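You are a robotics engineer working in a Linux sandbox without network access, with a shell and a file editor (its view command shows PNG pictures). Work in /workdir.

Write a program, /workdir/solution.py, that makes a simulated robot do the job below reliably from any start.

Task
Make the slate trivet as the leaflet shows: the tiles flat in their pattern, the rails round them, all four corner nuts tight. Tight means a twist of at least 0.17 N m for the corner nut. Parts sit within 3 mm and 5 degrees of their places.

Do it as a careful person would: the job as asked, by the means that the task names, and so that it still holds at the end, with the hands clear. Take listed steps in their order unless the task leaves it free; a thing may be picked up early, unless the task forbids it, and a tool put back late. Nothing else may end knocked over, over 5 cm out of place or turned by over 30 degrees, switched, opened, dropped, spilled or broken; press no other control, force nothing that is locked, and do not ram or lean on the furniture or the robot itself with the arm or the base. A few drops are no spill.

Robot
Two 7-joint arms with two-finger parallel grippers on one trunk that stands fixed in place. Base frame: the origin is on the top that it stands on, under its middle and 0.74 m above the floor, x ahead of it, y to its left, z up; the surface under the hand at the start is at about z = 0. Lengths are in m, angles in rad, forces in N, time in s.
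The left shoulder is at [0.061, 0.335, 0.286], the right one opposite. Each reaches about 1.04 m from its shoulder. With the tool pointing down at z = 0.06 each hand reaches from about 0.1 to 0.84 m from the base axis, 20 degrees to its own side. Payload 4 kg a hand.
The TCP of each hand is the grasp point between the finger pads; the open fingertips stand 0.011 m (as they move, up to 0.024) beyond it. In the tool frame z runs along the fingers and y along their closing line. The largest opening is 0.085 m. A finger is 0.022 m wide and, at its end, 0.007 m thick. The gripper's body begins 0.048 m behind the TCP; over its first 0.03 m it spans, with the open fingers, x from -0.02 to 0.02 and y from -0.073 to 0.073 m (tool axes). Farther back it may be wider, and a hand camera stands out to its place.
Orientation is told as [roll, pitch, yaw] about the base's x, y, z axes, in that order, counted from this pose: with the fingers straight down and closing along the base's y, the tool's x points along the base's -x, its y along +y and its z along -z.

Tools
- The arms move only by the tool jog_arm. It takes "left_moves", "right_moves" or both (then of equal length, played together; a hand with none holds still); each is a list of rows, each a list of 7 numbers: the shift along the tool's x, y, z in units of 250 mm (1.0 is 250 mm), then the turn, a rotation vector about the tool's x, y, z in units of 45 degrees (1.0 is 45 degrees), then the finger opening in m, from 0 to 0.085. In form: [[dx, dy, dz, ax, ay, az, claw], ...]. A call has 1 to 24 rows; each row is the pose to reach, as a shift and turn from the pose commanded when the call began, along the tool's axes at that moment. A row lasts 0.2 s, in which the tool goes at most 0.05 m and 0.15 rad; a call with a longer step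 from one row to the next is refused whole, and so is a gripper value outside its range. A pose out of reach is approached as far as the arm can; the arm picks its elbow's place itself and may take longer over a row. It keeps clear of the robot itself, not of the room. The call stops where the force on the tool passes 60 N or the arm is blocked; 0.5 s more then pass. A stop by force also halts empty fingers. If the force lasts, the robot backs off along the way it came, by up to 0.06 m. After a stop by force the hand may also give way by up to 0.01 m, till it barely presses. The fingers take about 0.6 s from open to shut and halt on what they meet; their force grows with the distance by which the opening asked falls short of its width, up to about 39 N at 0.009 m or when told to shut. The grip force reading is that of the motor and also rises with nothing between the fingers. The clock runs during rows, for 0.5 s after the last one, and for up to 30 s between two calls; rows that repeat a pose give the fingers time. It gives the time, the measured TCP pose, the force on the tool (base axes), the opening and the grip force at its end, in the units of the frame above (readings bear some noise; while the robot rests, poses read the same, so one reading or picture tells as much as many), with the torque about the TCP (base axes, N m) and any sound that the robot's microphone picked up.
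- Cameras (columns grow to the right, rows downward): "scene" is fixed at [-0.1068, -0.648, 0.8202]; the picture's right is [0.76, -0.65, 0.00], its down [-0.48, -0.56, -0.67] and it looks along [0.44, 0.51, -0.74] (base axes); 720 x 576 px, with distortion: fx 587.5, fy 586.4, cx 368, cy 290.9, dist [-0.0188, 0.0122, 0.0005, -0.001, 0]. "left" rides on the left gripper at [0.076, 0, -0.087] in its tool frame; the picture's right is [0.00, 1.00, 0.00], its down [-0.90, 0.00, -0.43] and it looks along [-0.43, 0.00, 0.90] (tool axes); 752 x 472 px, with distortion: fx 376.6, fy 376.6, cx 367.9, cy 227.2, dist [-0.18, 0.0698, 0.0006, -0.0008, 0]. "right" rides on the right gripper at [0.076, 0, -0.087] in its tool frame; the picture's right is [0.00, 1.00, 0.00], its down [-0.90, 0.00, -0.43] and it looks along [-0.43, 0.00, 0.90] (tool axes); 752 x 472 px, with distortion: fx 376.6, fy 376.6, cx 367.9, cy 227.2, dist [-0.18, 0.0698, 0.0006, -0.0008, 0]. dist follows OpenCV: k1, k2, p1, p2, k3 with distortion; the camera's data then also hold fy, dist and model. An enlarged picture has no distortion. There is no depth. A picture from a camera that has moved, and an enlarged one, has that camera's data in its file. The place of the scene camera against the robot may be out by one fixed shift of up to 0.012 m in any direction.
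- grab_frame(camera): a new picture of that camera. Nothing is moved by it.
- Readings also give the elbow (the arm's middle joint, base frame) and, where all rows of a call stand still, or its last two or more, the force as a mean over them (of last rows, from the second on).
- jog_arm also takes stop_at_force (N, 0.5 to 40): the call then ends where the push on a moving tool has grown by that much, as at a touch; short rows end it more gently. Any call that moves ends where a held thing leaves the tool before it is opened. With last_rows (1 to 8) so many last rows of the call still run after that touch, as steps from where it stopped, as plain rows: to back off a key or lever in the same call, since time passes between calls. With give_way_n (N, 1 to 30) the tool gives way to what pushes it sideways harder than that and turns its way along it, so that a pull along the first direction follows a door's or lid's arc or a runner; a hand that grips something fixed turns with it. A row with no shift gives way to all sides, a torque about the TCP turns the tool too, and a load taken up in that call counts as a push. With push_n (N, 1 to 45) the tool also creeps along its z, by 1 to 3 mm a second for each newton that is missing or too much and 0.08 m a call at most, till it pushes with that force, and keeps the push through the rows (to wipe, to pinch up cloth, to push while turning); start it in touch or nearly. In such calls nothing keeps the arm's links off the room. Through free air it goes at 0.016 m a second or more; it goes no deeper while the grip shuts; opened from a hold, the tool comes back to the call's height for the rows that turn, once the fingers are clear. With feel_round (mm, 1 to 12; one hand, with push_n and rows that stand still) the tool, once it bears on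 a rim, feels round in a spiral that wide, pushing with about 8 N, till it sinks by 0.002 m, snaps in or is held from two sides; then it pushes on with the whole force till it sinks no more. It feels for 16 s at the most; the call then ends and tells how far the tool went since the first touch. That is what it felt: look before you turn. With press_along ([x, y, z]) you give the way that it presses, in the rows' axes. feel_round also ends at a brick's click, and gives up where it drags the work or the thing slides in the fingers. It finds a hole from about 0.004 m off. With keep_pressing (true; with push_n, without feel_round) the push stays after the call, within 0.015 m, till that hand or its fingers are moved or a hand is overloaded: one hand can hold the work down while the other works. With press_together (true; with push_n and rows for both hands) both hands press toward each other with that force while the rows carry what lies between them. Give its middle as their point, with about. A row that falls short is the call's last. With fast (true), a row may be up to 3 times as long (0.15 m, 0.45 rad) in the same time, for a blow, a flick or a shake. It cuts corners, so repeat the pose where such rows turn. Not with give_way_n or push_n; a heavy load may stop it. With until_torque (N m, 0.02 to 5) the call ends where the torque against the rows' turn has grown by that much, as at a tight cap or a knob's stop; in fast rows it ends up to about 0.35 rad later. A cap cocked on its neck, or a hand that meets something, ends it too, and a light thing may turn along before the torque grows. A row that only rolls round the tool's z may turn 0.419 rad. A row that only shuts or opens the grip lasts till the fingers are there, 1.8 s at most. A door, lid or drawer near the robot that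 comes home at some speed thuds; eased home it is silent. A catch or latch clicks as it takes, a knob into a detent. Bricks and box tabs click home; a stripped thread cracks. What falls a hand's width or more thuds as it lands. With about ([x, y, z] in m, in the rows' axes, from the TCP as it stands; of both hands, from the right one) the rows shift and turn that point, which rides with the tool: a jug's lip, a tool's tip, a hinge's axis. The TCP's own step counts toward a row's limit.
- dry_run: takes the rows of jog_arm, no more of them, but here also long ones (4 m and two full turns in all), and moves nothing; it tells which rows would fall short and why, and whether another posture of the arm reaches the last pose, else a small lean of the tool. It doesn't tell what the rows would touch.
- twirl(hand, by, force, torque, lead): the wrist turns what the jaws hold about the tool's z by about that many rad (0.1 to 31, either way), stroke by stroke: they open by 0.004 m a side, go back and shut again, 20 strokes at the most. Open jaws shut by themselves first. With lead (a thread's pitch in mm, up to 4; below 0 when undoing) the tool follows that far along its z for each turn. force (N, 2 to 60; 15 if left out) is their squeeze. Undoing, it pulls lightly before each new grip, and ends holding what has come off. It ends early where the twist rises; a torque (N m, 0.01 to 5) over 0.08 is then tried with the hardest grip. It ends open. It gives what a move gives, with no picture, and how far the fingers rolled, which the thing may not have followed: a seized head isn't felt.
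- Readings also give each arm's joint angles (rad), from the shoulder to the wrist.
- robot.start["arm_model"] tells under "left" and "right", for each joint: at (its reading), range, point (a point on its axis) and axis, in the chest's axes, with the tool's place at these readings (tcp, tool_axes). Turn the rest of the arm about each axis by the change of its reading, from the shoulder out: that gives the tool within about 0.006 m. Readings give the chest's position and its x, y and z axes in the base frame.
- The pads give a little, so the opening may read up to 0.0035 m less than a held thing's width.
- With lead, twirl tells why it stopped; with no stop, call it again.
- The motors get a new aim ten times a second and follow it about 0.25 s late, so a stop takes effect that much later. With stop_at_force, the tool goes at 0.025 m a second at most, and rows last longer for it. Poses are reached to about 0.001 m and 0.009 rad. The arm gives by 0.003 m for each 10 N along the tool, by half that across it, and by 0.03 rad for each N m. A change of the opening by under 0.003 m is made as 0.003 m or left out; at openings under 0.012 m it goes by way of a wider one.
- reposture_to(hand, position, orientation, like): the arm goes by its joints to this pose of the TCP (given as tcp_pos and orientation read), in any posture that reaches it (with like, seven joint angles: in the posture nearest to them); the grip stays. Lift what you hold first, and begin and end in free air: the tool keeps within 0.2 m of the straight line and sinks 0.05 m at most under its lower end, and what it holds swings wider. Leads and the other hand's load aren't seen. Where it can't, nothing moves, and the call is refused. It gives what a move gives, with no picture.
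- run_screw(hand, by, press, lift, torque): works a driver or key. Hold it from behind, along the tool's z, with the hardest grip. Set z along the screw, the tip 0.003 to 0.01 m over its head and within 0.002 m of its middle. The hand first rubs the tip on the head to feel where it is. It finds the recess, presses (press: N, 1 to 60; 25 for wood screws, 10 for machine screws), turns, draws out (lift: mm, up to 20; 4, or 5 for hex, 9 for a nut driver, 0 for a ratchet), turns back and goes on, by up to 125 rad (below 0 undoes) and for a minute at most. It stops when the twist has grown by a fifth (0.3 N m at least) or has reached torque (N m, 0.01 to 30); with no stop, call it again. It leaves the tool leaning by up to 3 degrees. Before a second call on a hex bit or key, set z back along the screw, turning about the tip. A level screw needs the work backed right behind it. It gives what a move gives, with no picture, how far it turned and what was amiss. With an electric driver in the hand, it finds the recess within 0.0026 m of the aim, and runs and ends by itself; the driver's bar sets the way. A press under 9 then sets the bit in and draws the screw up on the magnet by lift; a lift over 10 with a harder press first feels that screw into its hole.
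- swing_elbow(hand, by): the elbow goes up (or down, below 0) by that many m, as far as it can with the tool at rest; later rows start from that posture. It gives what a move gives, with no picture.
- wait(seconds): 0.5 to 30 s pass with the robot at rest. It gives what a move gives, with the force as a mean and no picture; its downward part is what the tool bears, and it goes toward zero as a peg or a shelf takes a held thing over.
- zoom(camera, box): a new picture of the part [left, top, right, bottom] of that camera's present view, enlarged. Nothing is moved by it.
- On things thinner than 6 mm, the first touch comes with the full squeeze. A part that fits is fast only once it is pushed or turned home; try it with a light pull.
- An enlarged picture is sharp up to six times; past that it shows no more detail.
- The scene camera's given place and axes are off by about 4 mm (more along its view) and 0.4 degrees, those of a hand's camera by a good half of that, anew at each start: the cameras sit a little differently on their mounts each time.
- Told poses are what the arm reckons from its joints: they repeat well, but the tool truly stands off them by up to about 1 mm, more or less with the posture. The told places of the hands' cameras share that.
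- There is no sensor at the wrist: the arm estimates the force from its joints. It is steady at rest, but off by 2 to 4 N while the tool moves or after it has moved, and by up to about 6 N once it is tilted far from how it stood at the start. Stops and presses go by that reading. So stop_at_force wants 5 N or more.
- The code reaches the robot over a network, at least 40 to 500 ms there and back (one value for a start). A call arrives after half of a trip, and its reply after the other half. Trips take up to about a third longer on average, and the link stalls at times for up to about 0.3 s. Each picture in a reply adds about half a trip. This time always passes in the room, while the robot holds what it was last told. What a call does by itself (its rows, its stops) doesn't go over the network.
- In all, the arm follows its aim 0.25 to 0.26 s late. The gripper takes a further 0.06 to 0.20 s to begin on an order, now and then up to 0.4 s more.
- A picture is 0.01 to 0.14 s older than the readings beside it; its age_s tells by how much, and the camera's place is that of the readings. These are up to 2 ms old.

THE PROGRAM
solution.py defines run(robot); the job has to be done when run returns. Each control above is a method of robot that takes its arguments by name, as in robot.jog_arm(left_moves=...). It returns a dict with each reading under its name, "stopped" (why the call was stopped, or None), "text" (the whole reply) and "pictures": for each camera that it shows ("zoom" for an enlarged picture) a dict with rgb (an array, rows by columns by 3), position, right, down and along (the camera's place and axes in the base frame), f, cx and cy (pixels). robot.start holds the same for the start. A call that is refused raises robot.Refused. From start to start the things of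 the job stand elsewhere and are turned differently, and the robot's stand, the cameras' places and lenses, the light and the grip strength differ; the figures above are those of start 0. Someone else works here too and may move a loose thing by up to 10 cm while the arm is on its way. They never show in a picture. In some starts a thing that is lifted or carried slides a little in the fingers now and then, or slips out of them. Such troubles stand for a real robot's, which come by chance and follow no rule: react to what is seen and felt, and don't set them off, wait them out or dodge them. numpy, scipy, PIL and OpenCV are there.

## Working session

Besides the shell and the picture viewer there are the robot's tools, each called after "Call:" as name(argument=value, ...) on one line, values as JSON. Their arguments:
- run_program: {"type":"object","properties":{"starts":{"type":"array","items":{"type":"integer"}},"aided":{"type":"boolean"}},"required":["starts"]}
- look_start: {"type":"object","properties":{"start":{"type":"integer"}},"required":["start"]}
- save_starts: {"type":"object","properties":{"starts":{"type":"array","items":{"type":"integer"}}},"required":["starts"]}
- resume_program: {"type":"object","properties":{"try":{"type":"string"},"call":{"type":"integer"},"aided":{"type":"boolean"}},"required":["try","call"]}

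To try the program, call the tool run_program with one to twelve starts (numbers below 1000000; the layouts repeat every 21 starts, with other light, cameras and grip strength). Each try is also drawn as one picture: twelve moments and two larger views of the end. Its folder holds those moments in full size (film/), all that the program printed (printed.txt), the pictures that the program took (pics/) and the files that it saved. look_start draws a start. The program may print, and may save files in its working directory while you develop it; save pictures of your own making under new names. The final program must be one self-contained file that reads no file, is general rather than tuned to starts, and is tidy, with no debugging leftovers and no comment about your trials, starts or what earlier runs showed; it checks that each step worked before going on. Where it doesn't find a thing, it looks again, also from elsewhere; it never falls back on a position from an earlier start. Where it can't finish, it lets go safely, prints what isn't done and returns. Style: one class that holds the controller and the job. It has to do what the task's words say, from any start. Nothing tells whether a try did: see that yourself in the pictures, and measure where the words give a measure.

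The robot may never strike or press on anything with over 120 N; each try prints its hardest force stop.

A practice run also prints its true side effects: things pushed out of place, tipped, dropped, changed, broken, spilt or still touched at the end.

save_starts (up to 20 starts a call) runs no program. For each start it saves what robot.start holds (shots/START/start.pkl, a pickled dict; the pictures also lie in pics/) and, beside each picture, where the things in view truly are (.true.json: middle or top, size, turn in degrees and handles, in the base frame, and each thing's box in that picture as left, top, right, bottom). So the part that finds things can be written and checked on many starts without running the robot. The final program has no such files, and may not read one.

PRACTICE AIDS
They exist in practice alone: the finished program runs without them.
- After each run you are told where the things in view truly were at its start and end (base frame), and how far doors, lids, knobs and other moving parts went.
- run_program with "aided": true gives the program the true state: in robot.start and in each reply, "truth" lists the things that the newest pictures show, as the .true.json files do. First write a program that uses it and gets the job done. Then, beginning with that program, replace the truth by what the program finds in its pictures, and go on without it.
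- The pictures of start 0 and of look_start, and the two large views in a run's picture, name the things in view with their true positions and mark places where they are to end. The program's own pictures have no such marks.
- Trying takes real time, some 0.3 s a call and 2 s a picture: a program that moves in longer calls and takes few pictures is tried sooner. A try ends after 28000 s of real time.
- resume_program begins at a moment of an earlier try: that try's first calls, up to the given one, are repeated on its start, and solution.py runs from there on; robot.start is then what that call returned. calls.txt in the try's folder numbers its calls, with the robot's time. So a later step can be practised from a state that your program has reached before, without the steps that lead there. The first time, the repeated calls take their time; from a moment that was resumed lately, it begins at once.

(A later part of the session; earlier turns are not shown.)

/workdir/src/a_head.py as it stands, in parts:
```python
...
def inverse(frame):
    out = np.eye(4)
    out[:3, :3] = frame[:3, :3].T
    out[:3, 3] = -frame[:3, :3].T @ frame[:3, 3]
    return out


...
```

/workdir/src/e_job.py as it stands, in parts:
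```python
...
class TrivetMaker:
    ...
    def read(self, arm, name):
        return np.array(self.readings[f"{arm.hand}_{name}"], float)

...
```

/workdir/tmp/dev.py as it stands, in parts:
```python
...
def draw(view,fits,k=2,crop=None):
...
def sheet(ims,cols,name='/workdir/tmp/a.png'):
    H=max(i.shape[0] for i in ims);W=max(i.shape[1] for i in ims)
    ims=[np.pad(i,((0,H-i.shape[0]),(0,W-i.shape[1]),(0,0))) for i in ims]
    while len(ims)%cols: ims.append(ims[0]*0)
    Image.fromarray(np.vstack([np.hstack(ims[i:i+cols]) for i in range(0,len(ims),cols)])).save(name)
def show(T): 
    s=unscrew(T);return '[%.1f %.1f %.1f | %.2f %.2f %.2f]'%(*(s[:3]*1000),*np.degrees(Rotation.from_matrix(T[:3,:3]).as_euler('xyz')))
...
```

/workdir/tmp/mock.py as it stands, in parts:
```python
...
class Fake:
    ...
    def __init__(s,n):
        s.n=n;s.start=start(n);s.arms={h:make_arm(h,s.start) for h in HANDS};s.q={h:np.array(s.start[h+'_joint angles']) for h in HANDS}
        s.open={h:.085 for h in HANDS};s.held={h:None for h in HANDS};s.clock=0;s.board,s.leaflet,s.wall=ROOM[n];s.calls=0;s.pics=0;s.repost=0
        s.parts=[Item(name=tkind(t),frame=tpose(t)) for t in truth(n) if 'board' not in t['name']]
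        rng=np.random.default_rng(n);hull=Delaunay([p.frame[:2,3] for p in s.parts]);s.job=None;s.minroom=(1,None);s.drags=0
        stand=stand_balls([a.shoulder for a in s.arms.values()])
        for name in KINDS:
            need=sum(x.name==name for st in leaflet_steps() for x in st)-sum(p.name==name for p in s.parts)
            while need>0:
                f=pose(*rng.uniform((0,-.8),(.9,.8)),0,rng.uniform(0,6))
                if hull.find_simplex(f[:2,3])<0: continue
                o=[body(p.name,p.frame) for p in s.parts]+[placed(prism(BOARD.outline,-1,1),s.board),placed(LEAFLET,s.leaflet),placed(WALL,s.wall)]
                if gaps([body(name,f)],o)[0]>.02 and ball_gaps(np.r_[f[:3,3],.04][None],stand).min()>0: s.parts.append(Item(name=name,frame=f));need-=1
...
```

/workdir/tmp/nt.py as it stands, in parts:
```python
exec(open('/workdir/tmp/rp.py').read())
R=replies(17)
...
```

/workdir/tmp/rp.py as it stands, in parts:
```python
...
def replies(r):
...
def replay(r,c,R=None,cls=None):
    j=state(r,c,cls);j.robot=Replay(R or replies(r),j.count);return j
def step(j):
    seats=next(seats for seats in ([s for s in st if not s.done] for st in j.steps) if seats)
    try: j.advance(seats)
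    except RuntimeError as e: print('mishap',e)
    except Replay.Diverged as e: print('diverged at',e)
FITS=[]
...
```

```bash
cd /workdir && python - <<'P'
exec(open('/workdir/tmp/rp.py').read())
for r in ('17','20_3','20_6'):
    R=replies(r)
    for c,(k,a,d) in R.items():
        if k=='twirl':
            h=a['hand'];t=d['text'];p=R[c-1][2]
            print(r,c,'%.1f s'%(d['clock']-p['clock']),'q7',p[h+'_joint angles'][6],d[h+'_joint angles'][6],'|',t[t.index('chest axes'):].split('\n',1)[1].replace('\n',' | '))
P
grep -l twirl runs/0*/calls.txt; grep -h twirl runs/01[0-6]*/calls.txt | head -20
```

```text
17 509 11.5 s q7 -0.3 -0.248 | fingers rolled: 0.017 | strokes: 2 | stopped: the twist at the wrist rose to the torque asked for
17 528 12.1 s q7 -0.3 -0.223 | fingers rolled: 0.035 | strokes: 2 | stopped: the twist at the wrist rose to the torque asked for
17 549 12.2 s q7 -0.311 -0.202 | fingers rolled: 0.035 | strokes: 2 | stopped: the twist at the wrist rose to the torque asked for
17 570 12.3 s q7 -0.323 -0.208 | fingers rolled: 0.035 | strokes: 2 | stopped: the twist at the wrist rose to the torque asked for
17 588 12.4 s q7 -0.332 -0.19 | fingers rolled: 0.035 | strokes: 2 | stopped: the twist at the wrist rose to the torque asked for
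17 606 17.8 s q7 -0.347 2.238 | fingers rolled: 3.002 | strokes: 3
17 626 17.7 s q7 -0.284 2.264 | fingers rolled: 3.002 | strokes: 3
20_3 536 9.2 s q7 0.178 -2.543 | fingers rolled: 3.002 | strokes: 2
20_3 565 9.5 s q7 0.276 -2.627 | fingers rolled: 3.002 | strokes: 2
20_3 579 9.3 s q7 0.452 -2.45 | fingers rolled: 3.002 | strokes: 2
20_3 615 9.3 s q7 0.25 -2.7 | fingers rolled: 3.002 | strokes: 2
20_3 656 9.2 s q7 0.271 -2.306 | fingers rolled: 3.002 | strokes: 2
20_6 559 9.3 s q7 -0.286 2.48 | fingers rolled: 3.002 | strokes: 2
20_6 585 8.9 s q7 -0.375 2.403 | fingers rolled: 3.002 | strokes: 2
20_6 599 9.2 s q7 -0.393 2.396 | fingers rolled: 3.002 | strokes: 2
20_6 612 9.2 s q7 -0.278 2.423 | fingers rolled: 3.002 | strokes: 2
20_6 645 17.9 s q7 0.173 -0.689 | fingers rolled: 3.002 | strokes: 3
20_6 678 9.6 s q7 0.236 -2.527 | fingers rolled: 3.002 | strokes: 2
runs/010_start1/calls.txt
runs/012_start1/calls.txt
runs/013_start1/calls.txt
runs/017_start1/calls.txt
runs/020_start3/calls.txt
runs/020_start6/calls.txt
53 104.8 s twirl
55 136.7 s twirl
57 197.0 s twirl
59 270.7 s twirl
53 104.8 s twirl
55 136.7 s twirl
57 197.0 s twirl
59 270.7 s twirl
53 104.8 s twirl
55 136.7 s twirl
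57 197.0 s twirl
59 270.7 s twirl
123 363.8 s twirl
```

```bash
cd /workdir && python tmp/rp.py 20_3 34 101 | cut -c1-170; cat > tmp/i1.py <<'P'
exec(open('/workdir/tmp/rp.py').read())
r=sys.argv[1];R=replies(r);ims=[]
for c in map(int,sys.argv[2:]):
    j=replay(r,c,R);c0=j.count;FITS.clear();step(j)
    print('from',c0,'to',j.count,'board',show(j.board),[(a.load.name,show(inverse(a.load.grip))) for a in j.arms if a.load])
    views=[]
    for f in FITS:
        if not any(f[0] is v for v in views): views.append(f[0])
    for v in views:
        fs=[f for f in FITS if f[0] is v]
        print('   ',[('%d e %.2f'%(len(f[1].edges),f[2].share),show(inverse(f[3])@f[2].frame)) for f in fs][-4:])
        ims.append(draw(v,[f[2] for f in fs[-2:]],1))
sheet(ims[:6],2)
P
python tmp/i1.py 20_3 41 52 64 90
```

```text
34 91.8 repo r 0  [426.7 -436.8 380.3 | -0.29 0.00 34.72] op 0.0852 gf 0 F [ 0.  -0.1 -0.8] Tz 0.03  
35 94.1 jog_ r 8  [467.5 -465.0 279.9 | 0.11 0.17 92.82] op 0.0852 gf 0 F [ 0.4 -0.9  0.1] Tz 0.04  
36 94.1 grab r 0  [467.5 -465.0 279.9 | 0.11 0.17 92.82] op 0.0852 gf 0 F [ 0.4 -0.9  0.1] Tz 0.04  ['048_right.png']
37 101.6 jog_ r 23  [266.2 -24.8 100.0 | 0.11 -0.17 -96.77] op 0.0564 gf 0 F [ 0.3 -2.7 -1.4] Tz -0.01  
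38 101.6 grab r 0  [266.2 -24.8 100.0 | 0.11 -0.17 -96.77] op 0.0564 gf 0 F [ 0.3 -2.7 -1.4] Tz -0.01  ['051_right.png']
39 103.3 jog_ r 1  [267.4 -8.5 98.4 | 0.00 -0.23 -96.89] op 0.0559 gf 0 F [ 2.3 -1.2  1.2] Tz 0.03  
40 103.3 grab r 0  [267.4 -8.5 98.4 | 0.00 -0.23 -96.89] op 0.0559 gf 0 F [ 2.3 -1.2  1.2] Tz 0.03  ['053_right.png']
41 105.2 jog_ r 2  [267.2 -9.1 50.1 | -0.17 0.00 -96.89] op 0.0420 gf 0 F [ 0.3 -0.1  1.2] Tz 0.15  
42 106.8 jog_ r 5 {'stop_at_force': 8} [267.3 -9.1 29.0 | -0.17 0.11 -96.89] op 0.0420 gf 0 F [-0.5 -1.   1.4] Tz 0.05  
43 108.1 jog_ r 1  [267.3 -9.3 28.8 | -0.17 0.11 -96.89] op 0.0260 gf 29 F [-0.5  0.   1.1] Tz 0.04  
44 110.1 jog_ r 6  [354.8 74.1 93.8 | 0.00 -0.06 -90.41] op 0.0260 gf 29 F [ 1.8 -1.3 -1.9] Tz 0.09  
45 110.1 grab r 0  [354.8 74.1 93.8 | 0.00 -0.06 -90.41] op 0.0260 gf 29 F [ 1.8 -1.3 -1.9] Tz 0.09  ['059_right.png']
46 111.3 jog_ r 1  [355.5 77.5 84.3 | -0.11 -0.92 -90.53] op 0.0260 gf 28 F [ 0.4 -0.6  0.6] Tz -0.02  
47 112.7 jog_ r 7 {'stop_at_force': 8} [355.5 77.7 77.9 | -0.11 -0.92 -90.53] op 0.0260 gf 29 F [ 0.  -2.8  1. ] Tz 0.13 stopped in row 4 (right hand): the force on the t
48 113.6 jog_ r 1  [354.8 77.1 83.9 | -0.11 -0.92 -90.53] op 0.0260 gf 29 F [1.  0.6 0.8] Tz -0.03  
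49 114.7 wait r 0 {'seconds': 0.5} [354.8 77.0 83.8 | -0.11 -0.92 -90.53] op 0.0260 gf 29 F [1.  0.7 0.6] Tz -0.03  
50 118.1 repo l 0  [538.6 445.2 223.2 | 0.11 0.00 -75.92] op 0.0852 gf 0 F [-2.3  0.4  0.1] Tz 0.07  
51 118.9 jog_ r 1  [355.4 77.6 91.5 | -0.11 -0.92 -90.53] op 0.0260 gf 29 F [ 0.3 -0.2 -2.2] Tz -0.04  
52 119.8 jog_ r 1  [355.3 77.3 94.1 | -0.11 -0.92 -90.53] op 0.0260 gf 29 F [ 1.3 -1.4 -2.6] Tz -0.06  
53 119.8 grab r 0  [355.3 77.3 94.1 | -0.11 -0.92 -90.53] op 0.0260 gf 29 F [ 1.3 -1.4 -2.6] Tz -0.06  ['068_right.png']
54 121.2 jog_ r 1  [355.9 78.2 82.3 | -0.23 -0.92 -90.99] op 0.0260 gf 29 F [ 1.4 -2.3 -0.2] Tz 0.02  
55 122.2 jog_ r 2  [355.5 77.7 83.1 | -0.23 -0.69 -90.99] op 0.0260 gf 29 F [ 2.5 -1.1 -0.7] Tz -0.03  
56 123.3 jog_ r 2  [355.3 78.2 82.9 | -0.57 -0.97 -90.87] op 0.0260 gf 29 F [ 1.3 -2.3 -0.3] Tz 0.08  
57 124.3 jog_ r 2  [356.1 79.0 83.6 | -0.63 -0.80 -90.87] op 0.0260 gf 29 F [ 1.   0.  -1.3] Tz -0.05  
58 125.3 jog_ r 2  [355.6 78.2 83.3 | -0.40 -0.92 -90.76] op 0.0260 gf 29 F [ 0.9 -1.   0.6] Tz 0.04  
59 126.4 jog_ r 2  [355.7 78.6 82.9 | -0.40 -0.69 -90.70] op 0.0260 gf 29 F [ 1.  -0.1 -0.8] Tz 0.03  
60 127.7 jog_ r 7 {'stop_at_force': 8} [356.2 78.2 77.5 | -0.40 -0.69 -90.70] op 0.0260 gf 29 F [ 0.8 -0.4  1.3] Tz 0.00 stopped in row 4 (right hand): the force on the t
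61 128.7 jog_ r 1  [355.9 78.5 83.9 | -0.17 -1.20 -90.70] op 0.0260 gf 29 F [ 0.8 -1.7 -1.5] Tz -0.08  
62 129.9 wait r 0 {'seconds': 0.5} [355.6 78.5 83.8 | -0.29 -1.20 -90.70] op 0.0260 gf 29 F [ 0.8 -1.8 -1.5] Tz -0.09  
63 130.7 jog_ r 1  [355.3 78.2 90.8 | -0.29 -1.20 -90.70] op 0.0260 gf 29 F [ 1.3 -0.5  0.5] Tz -0.05  
64 131.7 jog_ r 2  [354.7 78.7 93.2 | -0.29 -1.20 -90.70] op 0.0260 gf 29 F [ 0.9 -1.6 -0.8] Tz -0.07  
65 131.7 grab r 0  [354.7 78.7 93.2 | -0.29 -1.20 -90.70] op 0.0260 gf 29 F [ 0.9 -1.6 -0.8] Tz -0.07  ['082_right.png']
66 133.0 jog_ r 1  [354.3 78.2 82.0 | -0.23 -1.89 -90.24] op 0.0260 gf 29 F [ 1.1 -0.6 -0.3] Tz 0.05  
67 134.0 jog_ r 2  [354.5 78.5 81.3 | -0.57 -2.12 -90.18] op 0.0260 gf 28 F [1.2 0.1 0.3] Tz 0.13  
68 135.3 jog_ r 7 {'stop_at_force': 8} [355.0 79.0 77.8 | -0.57 -2.12 -90.18] op 0.0260 gf 29 F [ 0.8 -2.2  0.4] Tz 0.04 stopped in row 3 (right hand): the force on the t
69 136.2 jog_ r 1  [354.1 78.1 80.9 | -0.57 -2.12 -90.18] op 0.0260 gf 29 F [ 0.8 -1.6 -0.8] Tz 0.03  
70 137.3 wait r 0 {'seconds': 0.5} [353.9 78.1 81.4 | -0.57 -2.12 -90.18] op 0.0260 gf 29 F [ 0.7 -1.4 -0.6] Tz 0.04  
71 138.2 jog_ r 1  [353.8 77.5 89.5 | -0.52 -2.12 -90.18] op 0.0260 gf 29 F [-0.1 -1.6  0.1] Tz 0.00  
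72 139.0 jog_ r 1  [354.6 80.6 91.4 | -0.17 -2.41 -89.67] op 0.0260 gf 29 F [ 1.4 -0.8 -0.2] Tz -0.05  
73 139.0 grab r 0  [354.6 80.6 91.4 | -0.17 -2.41 -89.67] op 0.0260 gf 29 F [ 1.4 -0.8 -0.2] Tz -0.05  ['091_right.png']
74 140.2 jog_ r 1  [354.3 79.6 80.8 | -0.11 -2.23 -90.13] op 0.0260 gf 29 F [-0.3 -0.8  1. ] Tz -0.02  
75 141.2 jog_ r 2  [355.3 79.9 81.5 | -0.11 -2.01 -90.24] op 0.0260 gf 29 F [ 1.4 -0.1  0.8] Tz 0.05  
76 142.5 jog_ r 7 {'stop_at_force': 8} [355.3 79.8 77.4 | -0.11 -2.01 -90.24] op 0.0260 gf 29 F [ 1.3 -0.3  0.1] Tz 0.08 stopped in row 3 (right hand): the force on the t
77 143.4 jog_ r 1  [354.8 80.5 81.6 | -0.11 -2.01 -90.24] op 0.0260 gf 29 F [ 1.5 -1.1 -0.2] Tz -0.09  
78 144.5 wait r 0 {'seconds': 0.5} [354.8 80.4 81.3 | -0.23 -2.01 -90.24] op 0.0260 gf 29 F [ 1.4 -1.3 -0.2] Tz -0.08  
79 145.3 jog_ r 1  [355.1 79.6 90.7 | -0.29 -2.12 -90.18] op 0.0260 gf 29 F [ 0.4 -1.  -0.6] Tz -0.07  
80 147.4 jog_ r 6  [260.8 -114.0 97.0 | 0.00 -2.18 -105.08] op 0.0260 gf 29 F [-0.6 -1.   0.1] Tz -0.01  
81 147.4 grab r 0  [260.8 -114.0 97.0 | 0.00 -2.18 -105.08] op 0.0260 gf 29 F [-0.6 -1.   0.1] Tz -0.01  ['100_right.png']
82 148.9 jog_ r 1  [261.2 -113.7 56.7 | 0.00 -2.18 -105.08] op 0.0260 gf 29 F [ 1.  -1.8  1.3] Tz 0.07  
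83 151.2 jog_ r 7 {'stop_at_force': 7} [261.0 -113.8 28.6 | 0.00 -2.18 -105.08] op 0.0260 gf 29 F [ 0.5 -1.   1.4] Tz 0.02 stopped in row 7 (right hand): the force on the
84 152.3 jog_ r 1  [261.0 -113.8 28.6 | 0.00 -2.18 -105.08] op 0.0331 gf 0 F [ 0.6 -0.1  1.4] Tz 0.01  
85 153.3 jog_ r 2  [261.2 -113.1 98.7 | 0.11 -2.12 -105.08] op 0.0331 gf 0 F [ 0.8 -1.8  0.5] Tz 0.01  
86 153.3 grab r 0  [261.2 -113.1 98.7 | 0.11 -2.12 -105.08] op 0.0331 gf 0 F [ 0.8 -1.8  0.5] Tz 0.01  ['106_right.png']
87 155.9 jog_ r 6  [178.2 54.2 98.6 | -0.11 -0.11 -90.99] op 0.0559 gf 0 F [ 2.6 -0.9 -0.8] Tz -0.05  
88 155.9 grab r 0  [178.2 54.2 98.6 | -0.11 -0.11 -90.99] op 0.0559 gf 0 F [ 2.6 -0.9 -0.8] Tz -0.05  ['108_right.png']
89 157.7 jog_ r 2  [177.2 53.8 50.2 | -0.11 0.00 -90.99] op 0.0420 gf 0 F [-0.1 -0.9 -0.2] Tz 0.11  
90 159.3 jog_ r 5 {'stop_at_force': 8} [177.1 53.7 29.1 | -0.11 0.11 -90.99] op 0.0420 gf 0 F [-0.3 -1.4 -0.2] Tz 0.05  
91 160.5 jog_ r 1  [177.2 53.5 29.1 | -0.11 0.11 -90.99] op 0.0260 gf 29 F [-0.5 -1.5  0.2] Tz 0.05  
92 162.6 jog_ r 7  [354.4 72.3 92.7 | -0.40 0.11 -90.93] op 0.0260 gf 29 F [ 0.5 -1.1 -1.4] Tz 0.03  
93 162.6 grab r 0  [354.4 72.3 92.7 | -0.40 0.11 -90.93] op 0.0260 gf 29 F [ 0.5 -1.1 -1.4] Tz 0.03  ['114_right.png']
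94 163.8 jog_ r 1  [353.6 72.3 82.3 | -0.17 0.11 -90.93] op 0.0260 gf 29 F [ 0.4 -2.3 -0.7] Tz 0.11  
95 165.0 jog_ r 2  [354.4 72.5 81.8 | 0.00 -0.29 -90.47] op 0.0260 gf 29 F [ 0.1 -1.2 -1.2] Tz 0.01  
96 166.1 jog_ r 2  [354.7 72.8 82.6 | -0.40 -0.52 -90.41] op 0.0260 gf 29 F [ 1.5 -0.6 -0.9] Tz 0.08  
97 167.1 jog_ r 2  [354.2 72.5 82.3 | -0.29 -0.29 -90.53] op 0.0260 gf 29 F [-0.2 -2.  -1.9] Tz -0.01  
98 169.1 jog_ r 7 {'stop_at_force': 8} [354.2 72.8 50.4 | -0.29 -0.29 -90.58] op 0.0260 gf 29 F [ 2.2 -1.5 -0.2] Tz 0.14  
99 170.1 jog_ r 1  [354.4 72.8 50.9 | -0.17 -0.23 -90.58] op 0.0331 gf 0 F [ 2.2 -1.5  0.3] Tz 0.12  
100 171.2 jog_ r 2  [353.7 72.6 121.2 | -0.23 -0.11 -90.58] op 0.0331 gf 0 F [ 1.4 -0.2 -1.3] Tz 0.08  
101 171.2 grab r 0  [353.7 72.6 121.2 | -0.23 -0.11 -90.58] op 0.0331 gf 0 F [ 1.4 -0.2 -1.3] Tz 0.08  ['123_right.png']
from 38 to 38 board [437.1 22.6 20.0 | 0.00 0.00 89.47] [('long rail', '[-50.2 0.0 29.2 | 180.00 0.00 -0.00]')]
    [('60 e 0.08', '[-1.1 4.8 -0.2 | -0.00 -0.00 -0.00]'), ('60 e 0.14', '[3.5 1.9 -0.1 | -0.00 0.00 -0.00]'), ('60 e 0.31', '[3.2 -3.8 0.1 | 0.00 0.00 -0.00]'), ('60 e 0.36', '[0.1 1.5 -0.0 | -0.00 -0.00 -0.00]')]
    [('206 e 0.74', '[-1.3 -0.1 -0.2 | 0.00 -0.00 -0.03]'), ('206 e 0.74', '[-0.4 -0.0 -0.2 | -0.00 -0.00 -0.05]')]
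mishap the long rail stopped 26 mm above its place
from 51 to 51 board [436.7 22.2 19.9 | 0.33 -0.01 89.47] [('long rail', '[-55.2 -0.7 29.8 | -180.00 0.98 0.03]')]
    [('206 e 0.58', '[-0.0 -0.0 0.0 | -0.00 0.00 0.01]'), ('206 e 0.61', '[-1.8 0.0 0.1 | -0.01 1.02 0.13]'), ('206 e 0.61', '[-3.3 -0.0 -0.1 | -0.00 -0.01 0.02]'), ('306 e 1.00', '[-0.1 0.2 -0.1 | 0.33 -0.01 0.01]')]
mishap the long rail stopped 28 mm above its place
from 63 to 63 board [436.7 22.1 20.0 | 0.31 0.02 89.42] [('long rail', '[-55.7 -1.0 29.1 | 180.00 2.16 0.45]')]
    [('206 e 0.77', '[0.0 -0.0 0.0 | -0.00 -0.00 0.02]'), ('206 e 0.77', '[-1.1 0.1 -2.0 | -0.01 1.02 0.35]'), ('206 e 0.74', '[-0.0 -0.0 -0.0 | -0.00 -0.00 0.02]'), ('306 e 1.00', '[-0.1 0.0 0.0 | 0.31 0.02 -0.05]')]
from 86 to 86 board [436.7 21.9 19.8 | 0.27 -0.04 89.44] [('long rail', '[-50.2 0.0 29.2 | 180.00 0.00 -0.00]')]
    [('158 e 0.73', '[-3.0 1.7 -0.3 | -0.00 -0.00 -1.09]'), ('68 e 0.18', '[2.9 1.9 -0.1 | 0.00 0.00 1.84]'), ('68 e 0.26', '[-0.9 -0.5 0.1 | 0.00 -0.00 -1.45]'), ('60 e 0.28', '[-3.2 0.3 0.0 | -0.00 -0.00 -0.00]')]
    [('206 e 1.00', '[-0.4 1.2 -0.1 | -0.00 0.00 -0.31]')]
```

View /workdir/tmp/a.png

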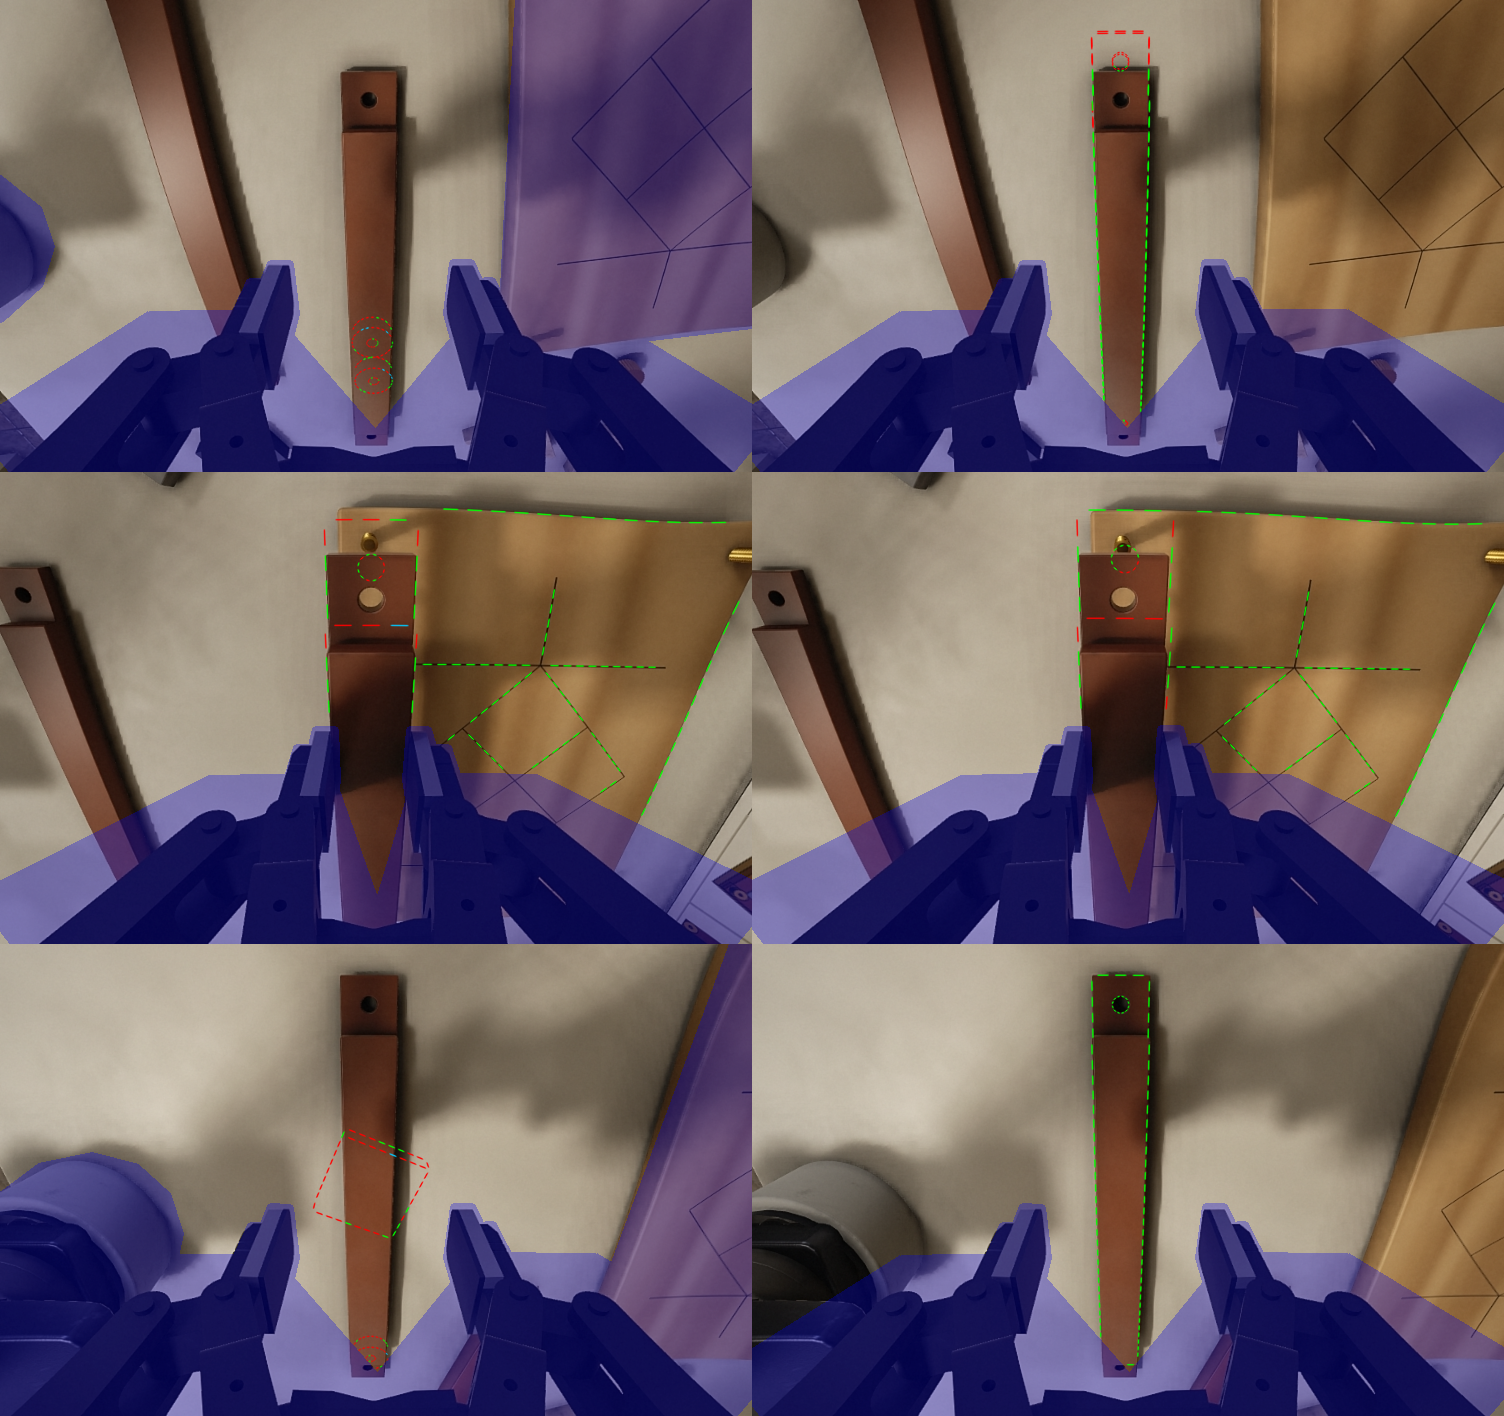

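```bash
cd /workdir && cat > tmp/i1.py <<'P'
exec(open('/workdir/tmp/rp.py').read())
def inspect(r,cs,k=1,cols=2,last=2):
    R=replies(r);ims=[]
    for c in cs:
        j=replay(r,c,R);c0=j.count;FITS.clear();j.checkpoint=lambda:None;step(j)
        print('from',c0,'to',j.robot.count,'board',show(j.board),[(a.load.name,show(inverse(a.load.grip))) for a in j.arms if a.load])
        views=[]
        for f in FITS:
            if not any(f[0].light is v.light for v in views): views.append(f[0])
        for v in views:
            fs=[f for f in FITS if f[0].light is v.light]
            print('   ',[('%d e %.2f'%(len(f[1].edges),f[2].share),show(inverse(f[3])@f[2].frame)) for f in fs][-4:])
            ims.append(draw(fs[-1][0],[f[2] for f in fs[-last:]],k))
    sheet(ims[:6],cols);return j
if sys.argv[0].endswith('i1.py'): inspect(sys.argv[1],map(int,sys.argv[2:]))
P
ls runs/020_start6/state | sort -n | tr '\n' ' '; python tmp/rp.py 20_6 392 430 | cut -c1-150;  python tmp/i1.py 20_6 398 405 417 468 667
```

```text
30.pkl 35.pkl 45.pkl 50.pkl 60.pkl 65.pkl 75.pkl 82.pkl 87.pkl 92.pkl 102.pkl 109.pkl 115.pkl 120.pkl 128.pkl 135.pkl 141.pkl 148.pkl 155.pkl 161.pkl 166.pkl 176.pkl 182.pkl 188.pkl 197.pkl 204.pkl 209.pkl 220.pkl 225.pkl 230.pkl 240.pkl 248.pkl 254.pkl 259.pkl 268.pkl 275.pkl 282.pkl 289.pkl 294.pkl 302.pkl 309.pkl 315.pkl 321.pkl 328.pkl 333.pkl 343.pkl 350.pkl 357.pkl 362.pkl 370.pkl 377.pkl 384.pkl 391.pkl 396.pkl 405.pkl 416.pkl 428.pkl 438.pkl 445.pkl 450.pkl 462.pkl 467.pkl 474.pkl 482.pkl 489.pkl 496.pkl 503.pkl 508.pkl 516.pkl 528.pkl 535.pkl 540.pkl 549.pkl 562.pkl 568.pkl 576.pkl 590.pkl 603.pkl 615.pkl 620.pkl 632.pkl 648.pkl 655.pkl 667.pkl 392 521.3 jog_ l 4  [458.2 -182.8 101.1 | -0.46 -0.29 163.92] op 0.0563 gf 0 F [1.2 0.  3.7] Tz 0.16  
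393 521.3 grab l 0  [458.2 -182.8 101.1 | -0.46 -0.29 163.92] op 0.0563 gf 0 F [1.2 0.  3.7] Tz 0.16  ['437_left.png']
394 522.6 jog_ l 2  [458.9 -182.5 53.3 | -0.40 -0.11 163.98] op 0.0425 gf 0 F [2.7 0.2 3. ] Tz 0.02  
395 524.2 jog_ l 5 {'stop_at_force': 8} [459.5 -182.3 31.3 | -0.29 -0.11 163.98] op 0.0425 gf 0 F [ 1.4 -0.2  1.9] Tz -0.02  
396 525.4 jog_ l 1  [459.5 -181.8 32.1 | 0.00 -0.29 163.98] op 0.0259 gf 35 F [1.5 0.7 2.7] Tz 0.03  
397 526.8 jog_ l 4  [454.6 -103.7 94.8 | 0.52 0.11 178.48] op 0.0259 gf 35 F [0.2 1.6 2.5] Tz 0.17  
398 526.8 grab l 0  [454.6 -103.7 94.8 | 0.52 0.11 178.48] op 0.0259 gf 35 F [0.2 1.6 2.5] Tz 0.17  ['442_left.png']
399 527.8 jog_ l 1  [454.6 -103.5 85.0 | 0.29 0.00 178.30] op 0.0259 gf 35 F [1.3 0.5 2.6] Tz 0.17  
400 528.8 jog_ l 2  [455.3 -103.3 85.6 | 0.06 0.00 178.48] op 0.0259 gf 34 F [ 1.8 -0.9  3.3] Tz 0.07  
401 530.8 jog_ l 6 {'stop_at_force': 8} [455.2 -103.0 64.3 | 0.00 -0.17 178.42] op 0.0259 gf 34 F [ 0.2 -0.8  3. ] Tz 0.13 stopped in row 6 (left hand
402 531.6 jog_ l 1  [454.5 -102.7 85.0 | 0.00 0.00 178.42] op 0.0259 gf 35 F [ 0.3 -2.   1.9] Tz 0.10  
403 532.7 wait r 0 {'seconds': 0.5} [411.1 -522.0 270.1 | -0.11 -0.11 -94.31] op 0.0140 gf 0 F [0.8 0.6 0.8] Tz -0.34  
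404 533.5 jog_ l 1  [455.2 -103.4 93.7 | 0.11 0.00 178.42] op 0.0259 gf 35 F [ 0.8 -0.9  0.5] Tz 0.00  
405 536.0 repo r 0  [351.3 -401.9 299.4 | 0.11 0.17 -97.29] op 0.0140 gf 0 F [1.8 0.7 0.5] Tz -0.16  
406 536.8 jog_ l 1  [455.0 -102.9 94.9 | 0.40 -0.40 178.53] op 0.0259 gf 35 F [ 0.5 -1.1  0.4] Tz 0.03  
407 536.8 grab l 0  [455.0 -102.9 94.9 | 0.40 -0.40 178.53] op 0.0259 gf 35 F [ 0.5 -1.1  0.4] Tz 0.03  ['451_left.png']
408 537.8 jog_ l 1  [456.4 -102.6 86.2 | 0.40 -0.40 178.99] op 0.0259 gf 35 F [0.8 0.9 2.3] Tz 0.19  
409 538.8 jog_ l 2  [455.9 -102.8 86.1 | 0.29 -0.40 178.48] op 0.0259 gf 35 F [0.7 0.  1.8] Tz 0.08  
410 539.8 jog_ l 2  [456.3 -103.6 85.4 | 0.29 -0.29 178.59] op 0.0259 gf 35 F [ 1.  -1.1  1.4] Tz 0.11  
411 540.8 jog_ l 2  [457.0 -102.9 85.9 | 0.29 -0.29 178.71] op 0.0259 gf 34 F [ 1.9 -1.4  0.5] Tz 0.08  
412 541.7 jog_ l 2  [456.0 -102.8 85.6 | 0.40 -0.23 178.71] op 0.0259 gf 35 F [ 2.6 -1.5  0.4] Tz 0.22  
413 543.7 jog_ l 6 {'stop_at_force': 8} [456.1 -102.7 64.1 | 0.34 -0.23 178.59] op 0.0259 gf 34 F [-0.6 -1.8  2.3] Tz 0.21 stopped in row 6 (left hand
414 544.5 jog_ l 1  [456.5 -102.9 85.3 | 0.34 -0.23 178.59] op 0.0259 gf 35 F [-0.7 -0.4  1. ] Tz 0.03  
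415 545.6 wait r 0 {'seconds': 0.5} [351.3 -401.8 299.5 | 0.11 0.17 -97.29] op 0.0140 gf 0 F [1.9 0.7 0.6] Tz -0.16  
416 546.4 jog_ l 1  [456.4 -102.9 94.6 | 0.40 -0.23 178.59] op 0.0259 gf 35 F [-0.2 -1.4  1.7] Tz -0.05  
417 547.2 jog_ l 1  [454.5 -103.1 95.6 | 0.40 -0.23 178.59] op 0.0259 gf 35 F [ 0.4 -0.9  1.8] Tz -0.02  
418 547.2 grab l 0  [454.5 -103.1 95.6 | 0.40 -0.23 178.59] op 0.0259 gf 35 F [ 0.4 -0.9  1.8] Tz -0.02  ['463_left.png']
419 548.1 jog_ l 1  [455.8 -102.6 85.3 | 0.29 -0.23 178.71] op 0.0259 gf 35 F [-0.1 -0.9  1.6] Tz 0.14  
420 549.1 jog_ l 2  [455.7 -103.7 85.1 | 0.29 -0.11 178.59] op 0.0259 gf 35 F [ 0.8 -0.3  1.1] Tz 0.13  
421 550.1 jog_ l 2  [455.7 -103.5 85.1 | 0.11 -0.29 178.71] op 0.0259 gf 36 F [ 0.5 -0.3 -0.1] Tz 0.07  
422 551.1 jog_ l 2  [455.6 -102.6 85.4 | 0.11 -0.23 178.59] op 0.0259 gf 34 F [-1.  -0.3  0.8] Tz 0.13  
423 552.1 jog_ l 2  [456.3 -103.4 85.9 | 0.11 -0.23 178.59] op 0.0259 gf 35 F [-0.9 -0.2  1.6] Tz 0.06  
424 553.0 jog_ l 2  [456.2 -103.6 85.6 | 0.11 -0.11 178.71] op 0.0259 gf 35 F [ 0.3 -0.4  1. ] Tz 0.18  
425 555.0 jog_ l 6 {'stop_at_force': 8} [456.3 -103.3 63.9 | 0.11 -0.11 178.71] op 0.0259 gf 35 F [0.2 0.7 2.5] Tz 0.08 stopped in row 6 (left hand): 
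426 555.8 jog_ l 1  [455.4 -102.9 85.4 | 0.11 -0.11 178.59] op 0.0259 gf 35 F [ 0.5 -1.   2.2] Tz 0.21  
427 556.9 wait r 0 {'seconds': 0.5} [351.3 -401.8 299.4 | 0.11 0.17 -97.29] op 0.0140 gf 0 F [1.8 0.7 0.7] Tz -0.17  
428 557.7 jog_ l 1  [455.4 -102.4 92.3 | 0.11 -0.11 178.59] op 0.0259 gf 35 F [-0.4 -1.6  1.4] Tz 0.09  
429 558.7 jog_ l 2  [454.4 -103.3 95.2 | 0.11 -0.11 178.59] op 0.0259 gf 35 F [-0.5 -1.8  1.4] Tz -0.04  
430 558.7 grab l 0  [454.4 -103.3 95.2 | 0.11 -0.11 178.59] op 0.0259 gf 35 F [-0.5 -1.8  1.4] Tz -0.04  ['475_left.png']
mishap the short rail stopped 7 mm above its place
from 396 to 402 board [448.0 21.2 19.5 | 0.07 0.21 88.42] [('short rail', '[-10.4 0.7 31.7 | 179.99 0.05 0.09]')]
    [('158 e 0.97', '[-0.1 0.7 0.2 | -0.01 0.05 0.09]'), ('1598 e 0.92', '[0.1 -0.5 -0.5 | 0.07 0.21 -0.08]')]
mishap the short rail stopped 7 mm above its place
from 405 to 414 board [447.8 21.3 19.5 | 0.05 0.27 88.45] [('short rail', '[-10.5 0.7 31.7 | 179.99 0.10 0.11]')]
    [('158 e 1.00', '[-0.2 -0.0 -0.0 | -0.00 0.06 0.02]'), ('1598 e 0.93', '[0.1 0.1 -0.5 | 0.05 0.27 0.03]')]
mishap the short rail stopped 7 mm above its place
from 416 to 426 board [447.6 21.4 19.4 | 0.13 0.24 88.49] [('short rail', '[-10.6 0.5 31.5 | 179.99 0.17 0.09]')]
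    [('158 e 1.00', '[-0.1 -0.1 -0.1 | 0.00 0.07 -0.02]'), ('1598 e 0.97', '[0.1 0.2 -0.6 | 0.13 0.24 0.04]')]
mishap the short rail stopped 6 mm above its place
from 467 to 472 board [446.7 21.2 20.0 | -0.08 -0.09 88.36] [('short rail', '[-9.4 0.6 31.6 | -179.99 -0.01 -179.83]')]
    [('158 e 0.97', '[0.1 0.6 0.1 | -0.01 0.01 0.17]'), ('1756 e 0.98', '[0.1 1.3 0.0 | -0.08 -0.09 -0.20]')]
 1041.2 s  nut tight: the hardest grip turns it no further
from 667 to 681 board [448.5 18.5 19.1 | 0.07 0.04 88.91] []
    [('2154 e 0.84', '[-0.9 -0.2 -1.6 | -0.23 -0.09 -0.13]'), ('60 e 0.78', '[-0.2 0.1 0.3 | -0.00 -0.00 -0.00]'), ('60 e 0.72', '[-0.1 0.1 1.2 | -0.00 -0.00 -0.00]'), ('60 e 0.64', '[0.2 -0.0 -1.1 | -0.00 0.00 0.00]')]
    [('2154 e 0.74', '[0.0 -0.6 -0.9 | 0.07 0.04 0.07]'), ('60 e 0.83', '[-0.2 -0.2 -1.8 | 0.00 -0.00 -0.00]'), ('60 e 0.78', '[0.2 0.4 -3.7 | -0.00 0.00 0.00]'), ('60 e 0.64', '[0.2 0.4 -2.4 | -0.00 0.00 0.00]')]
```

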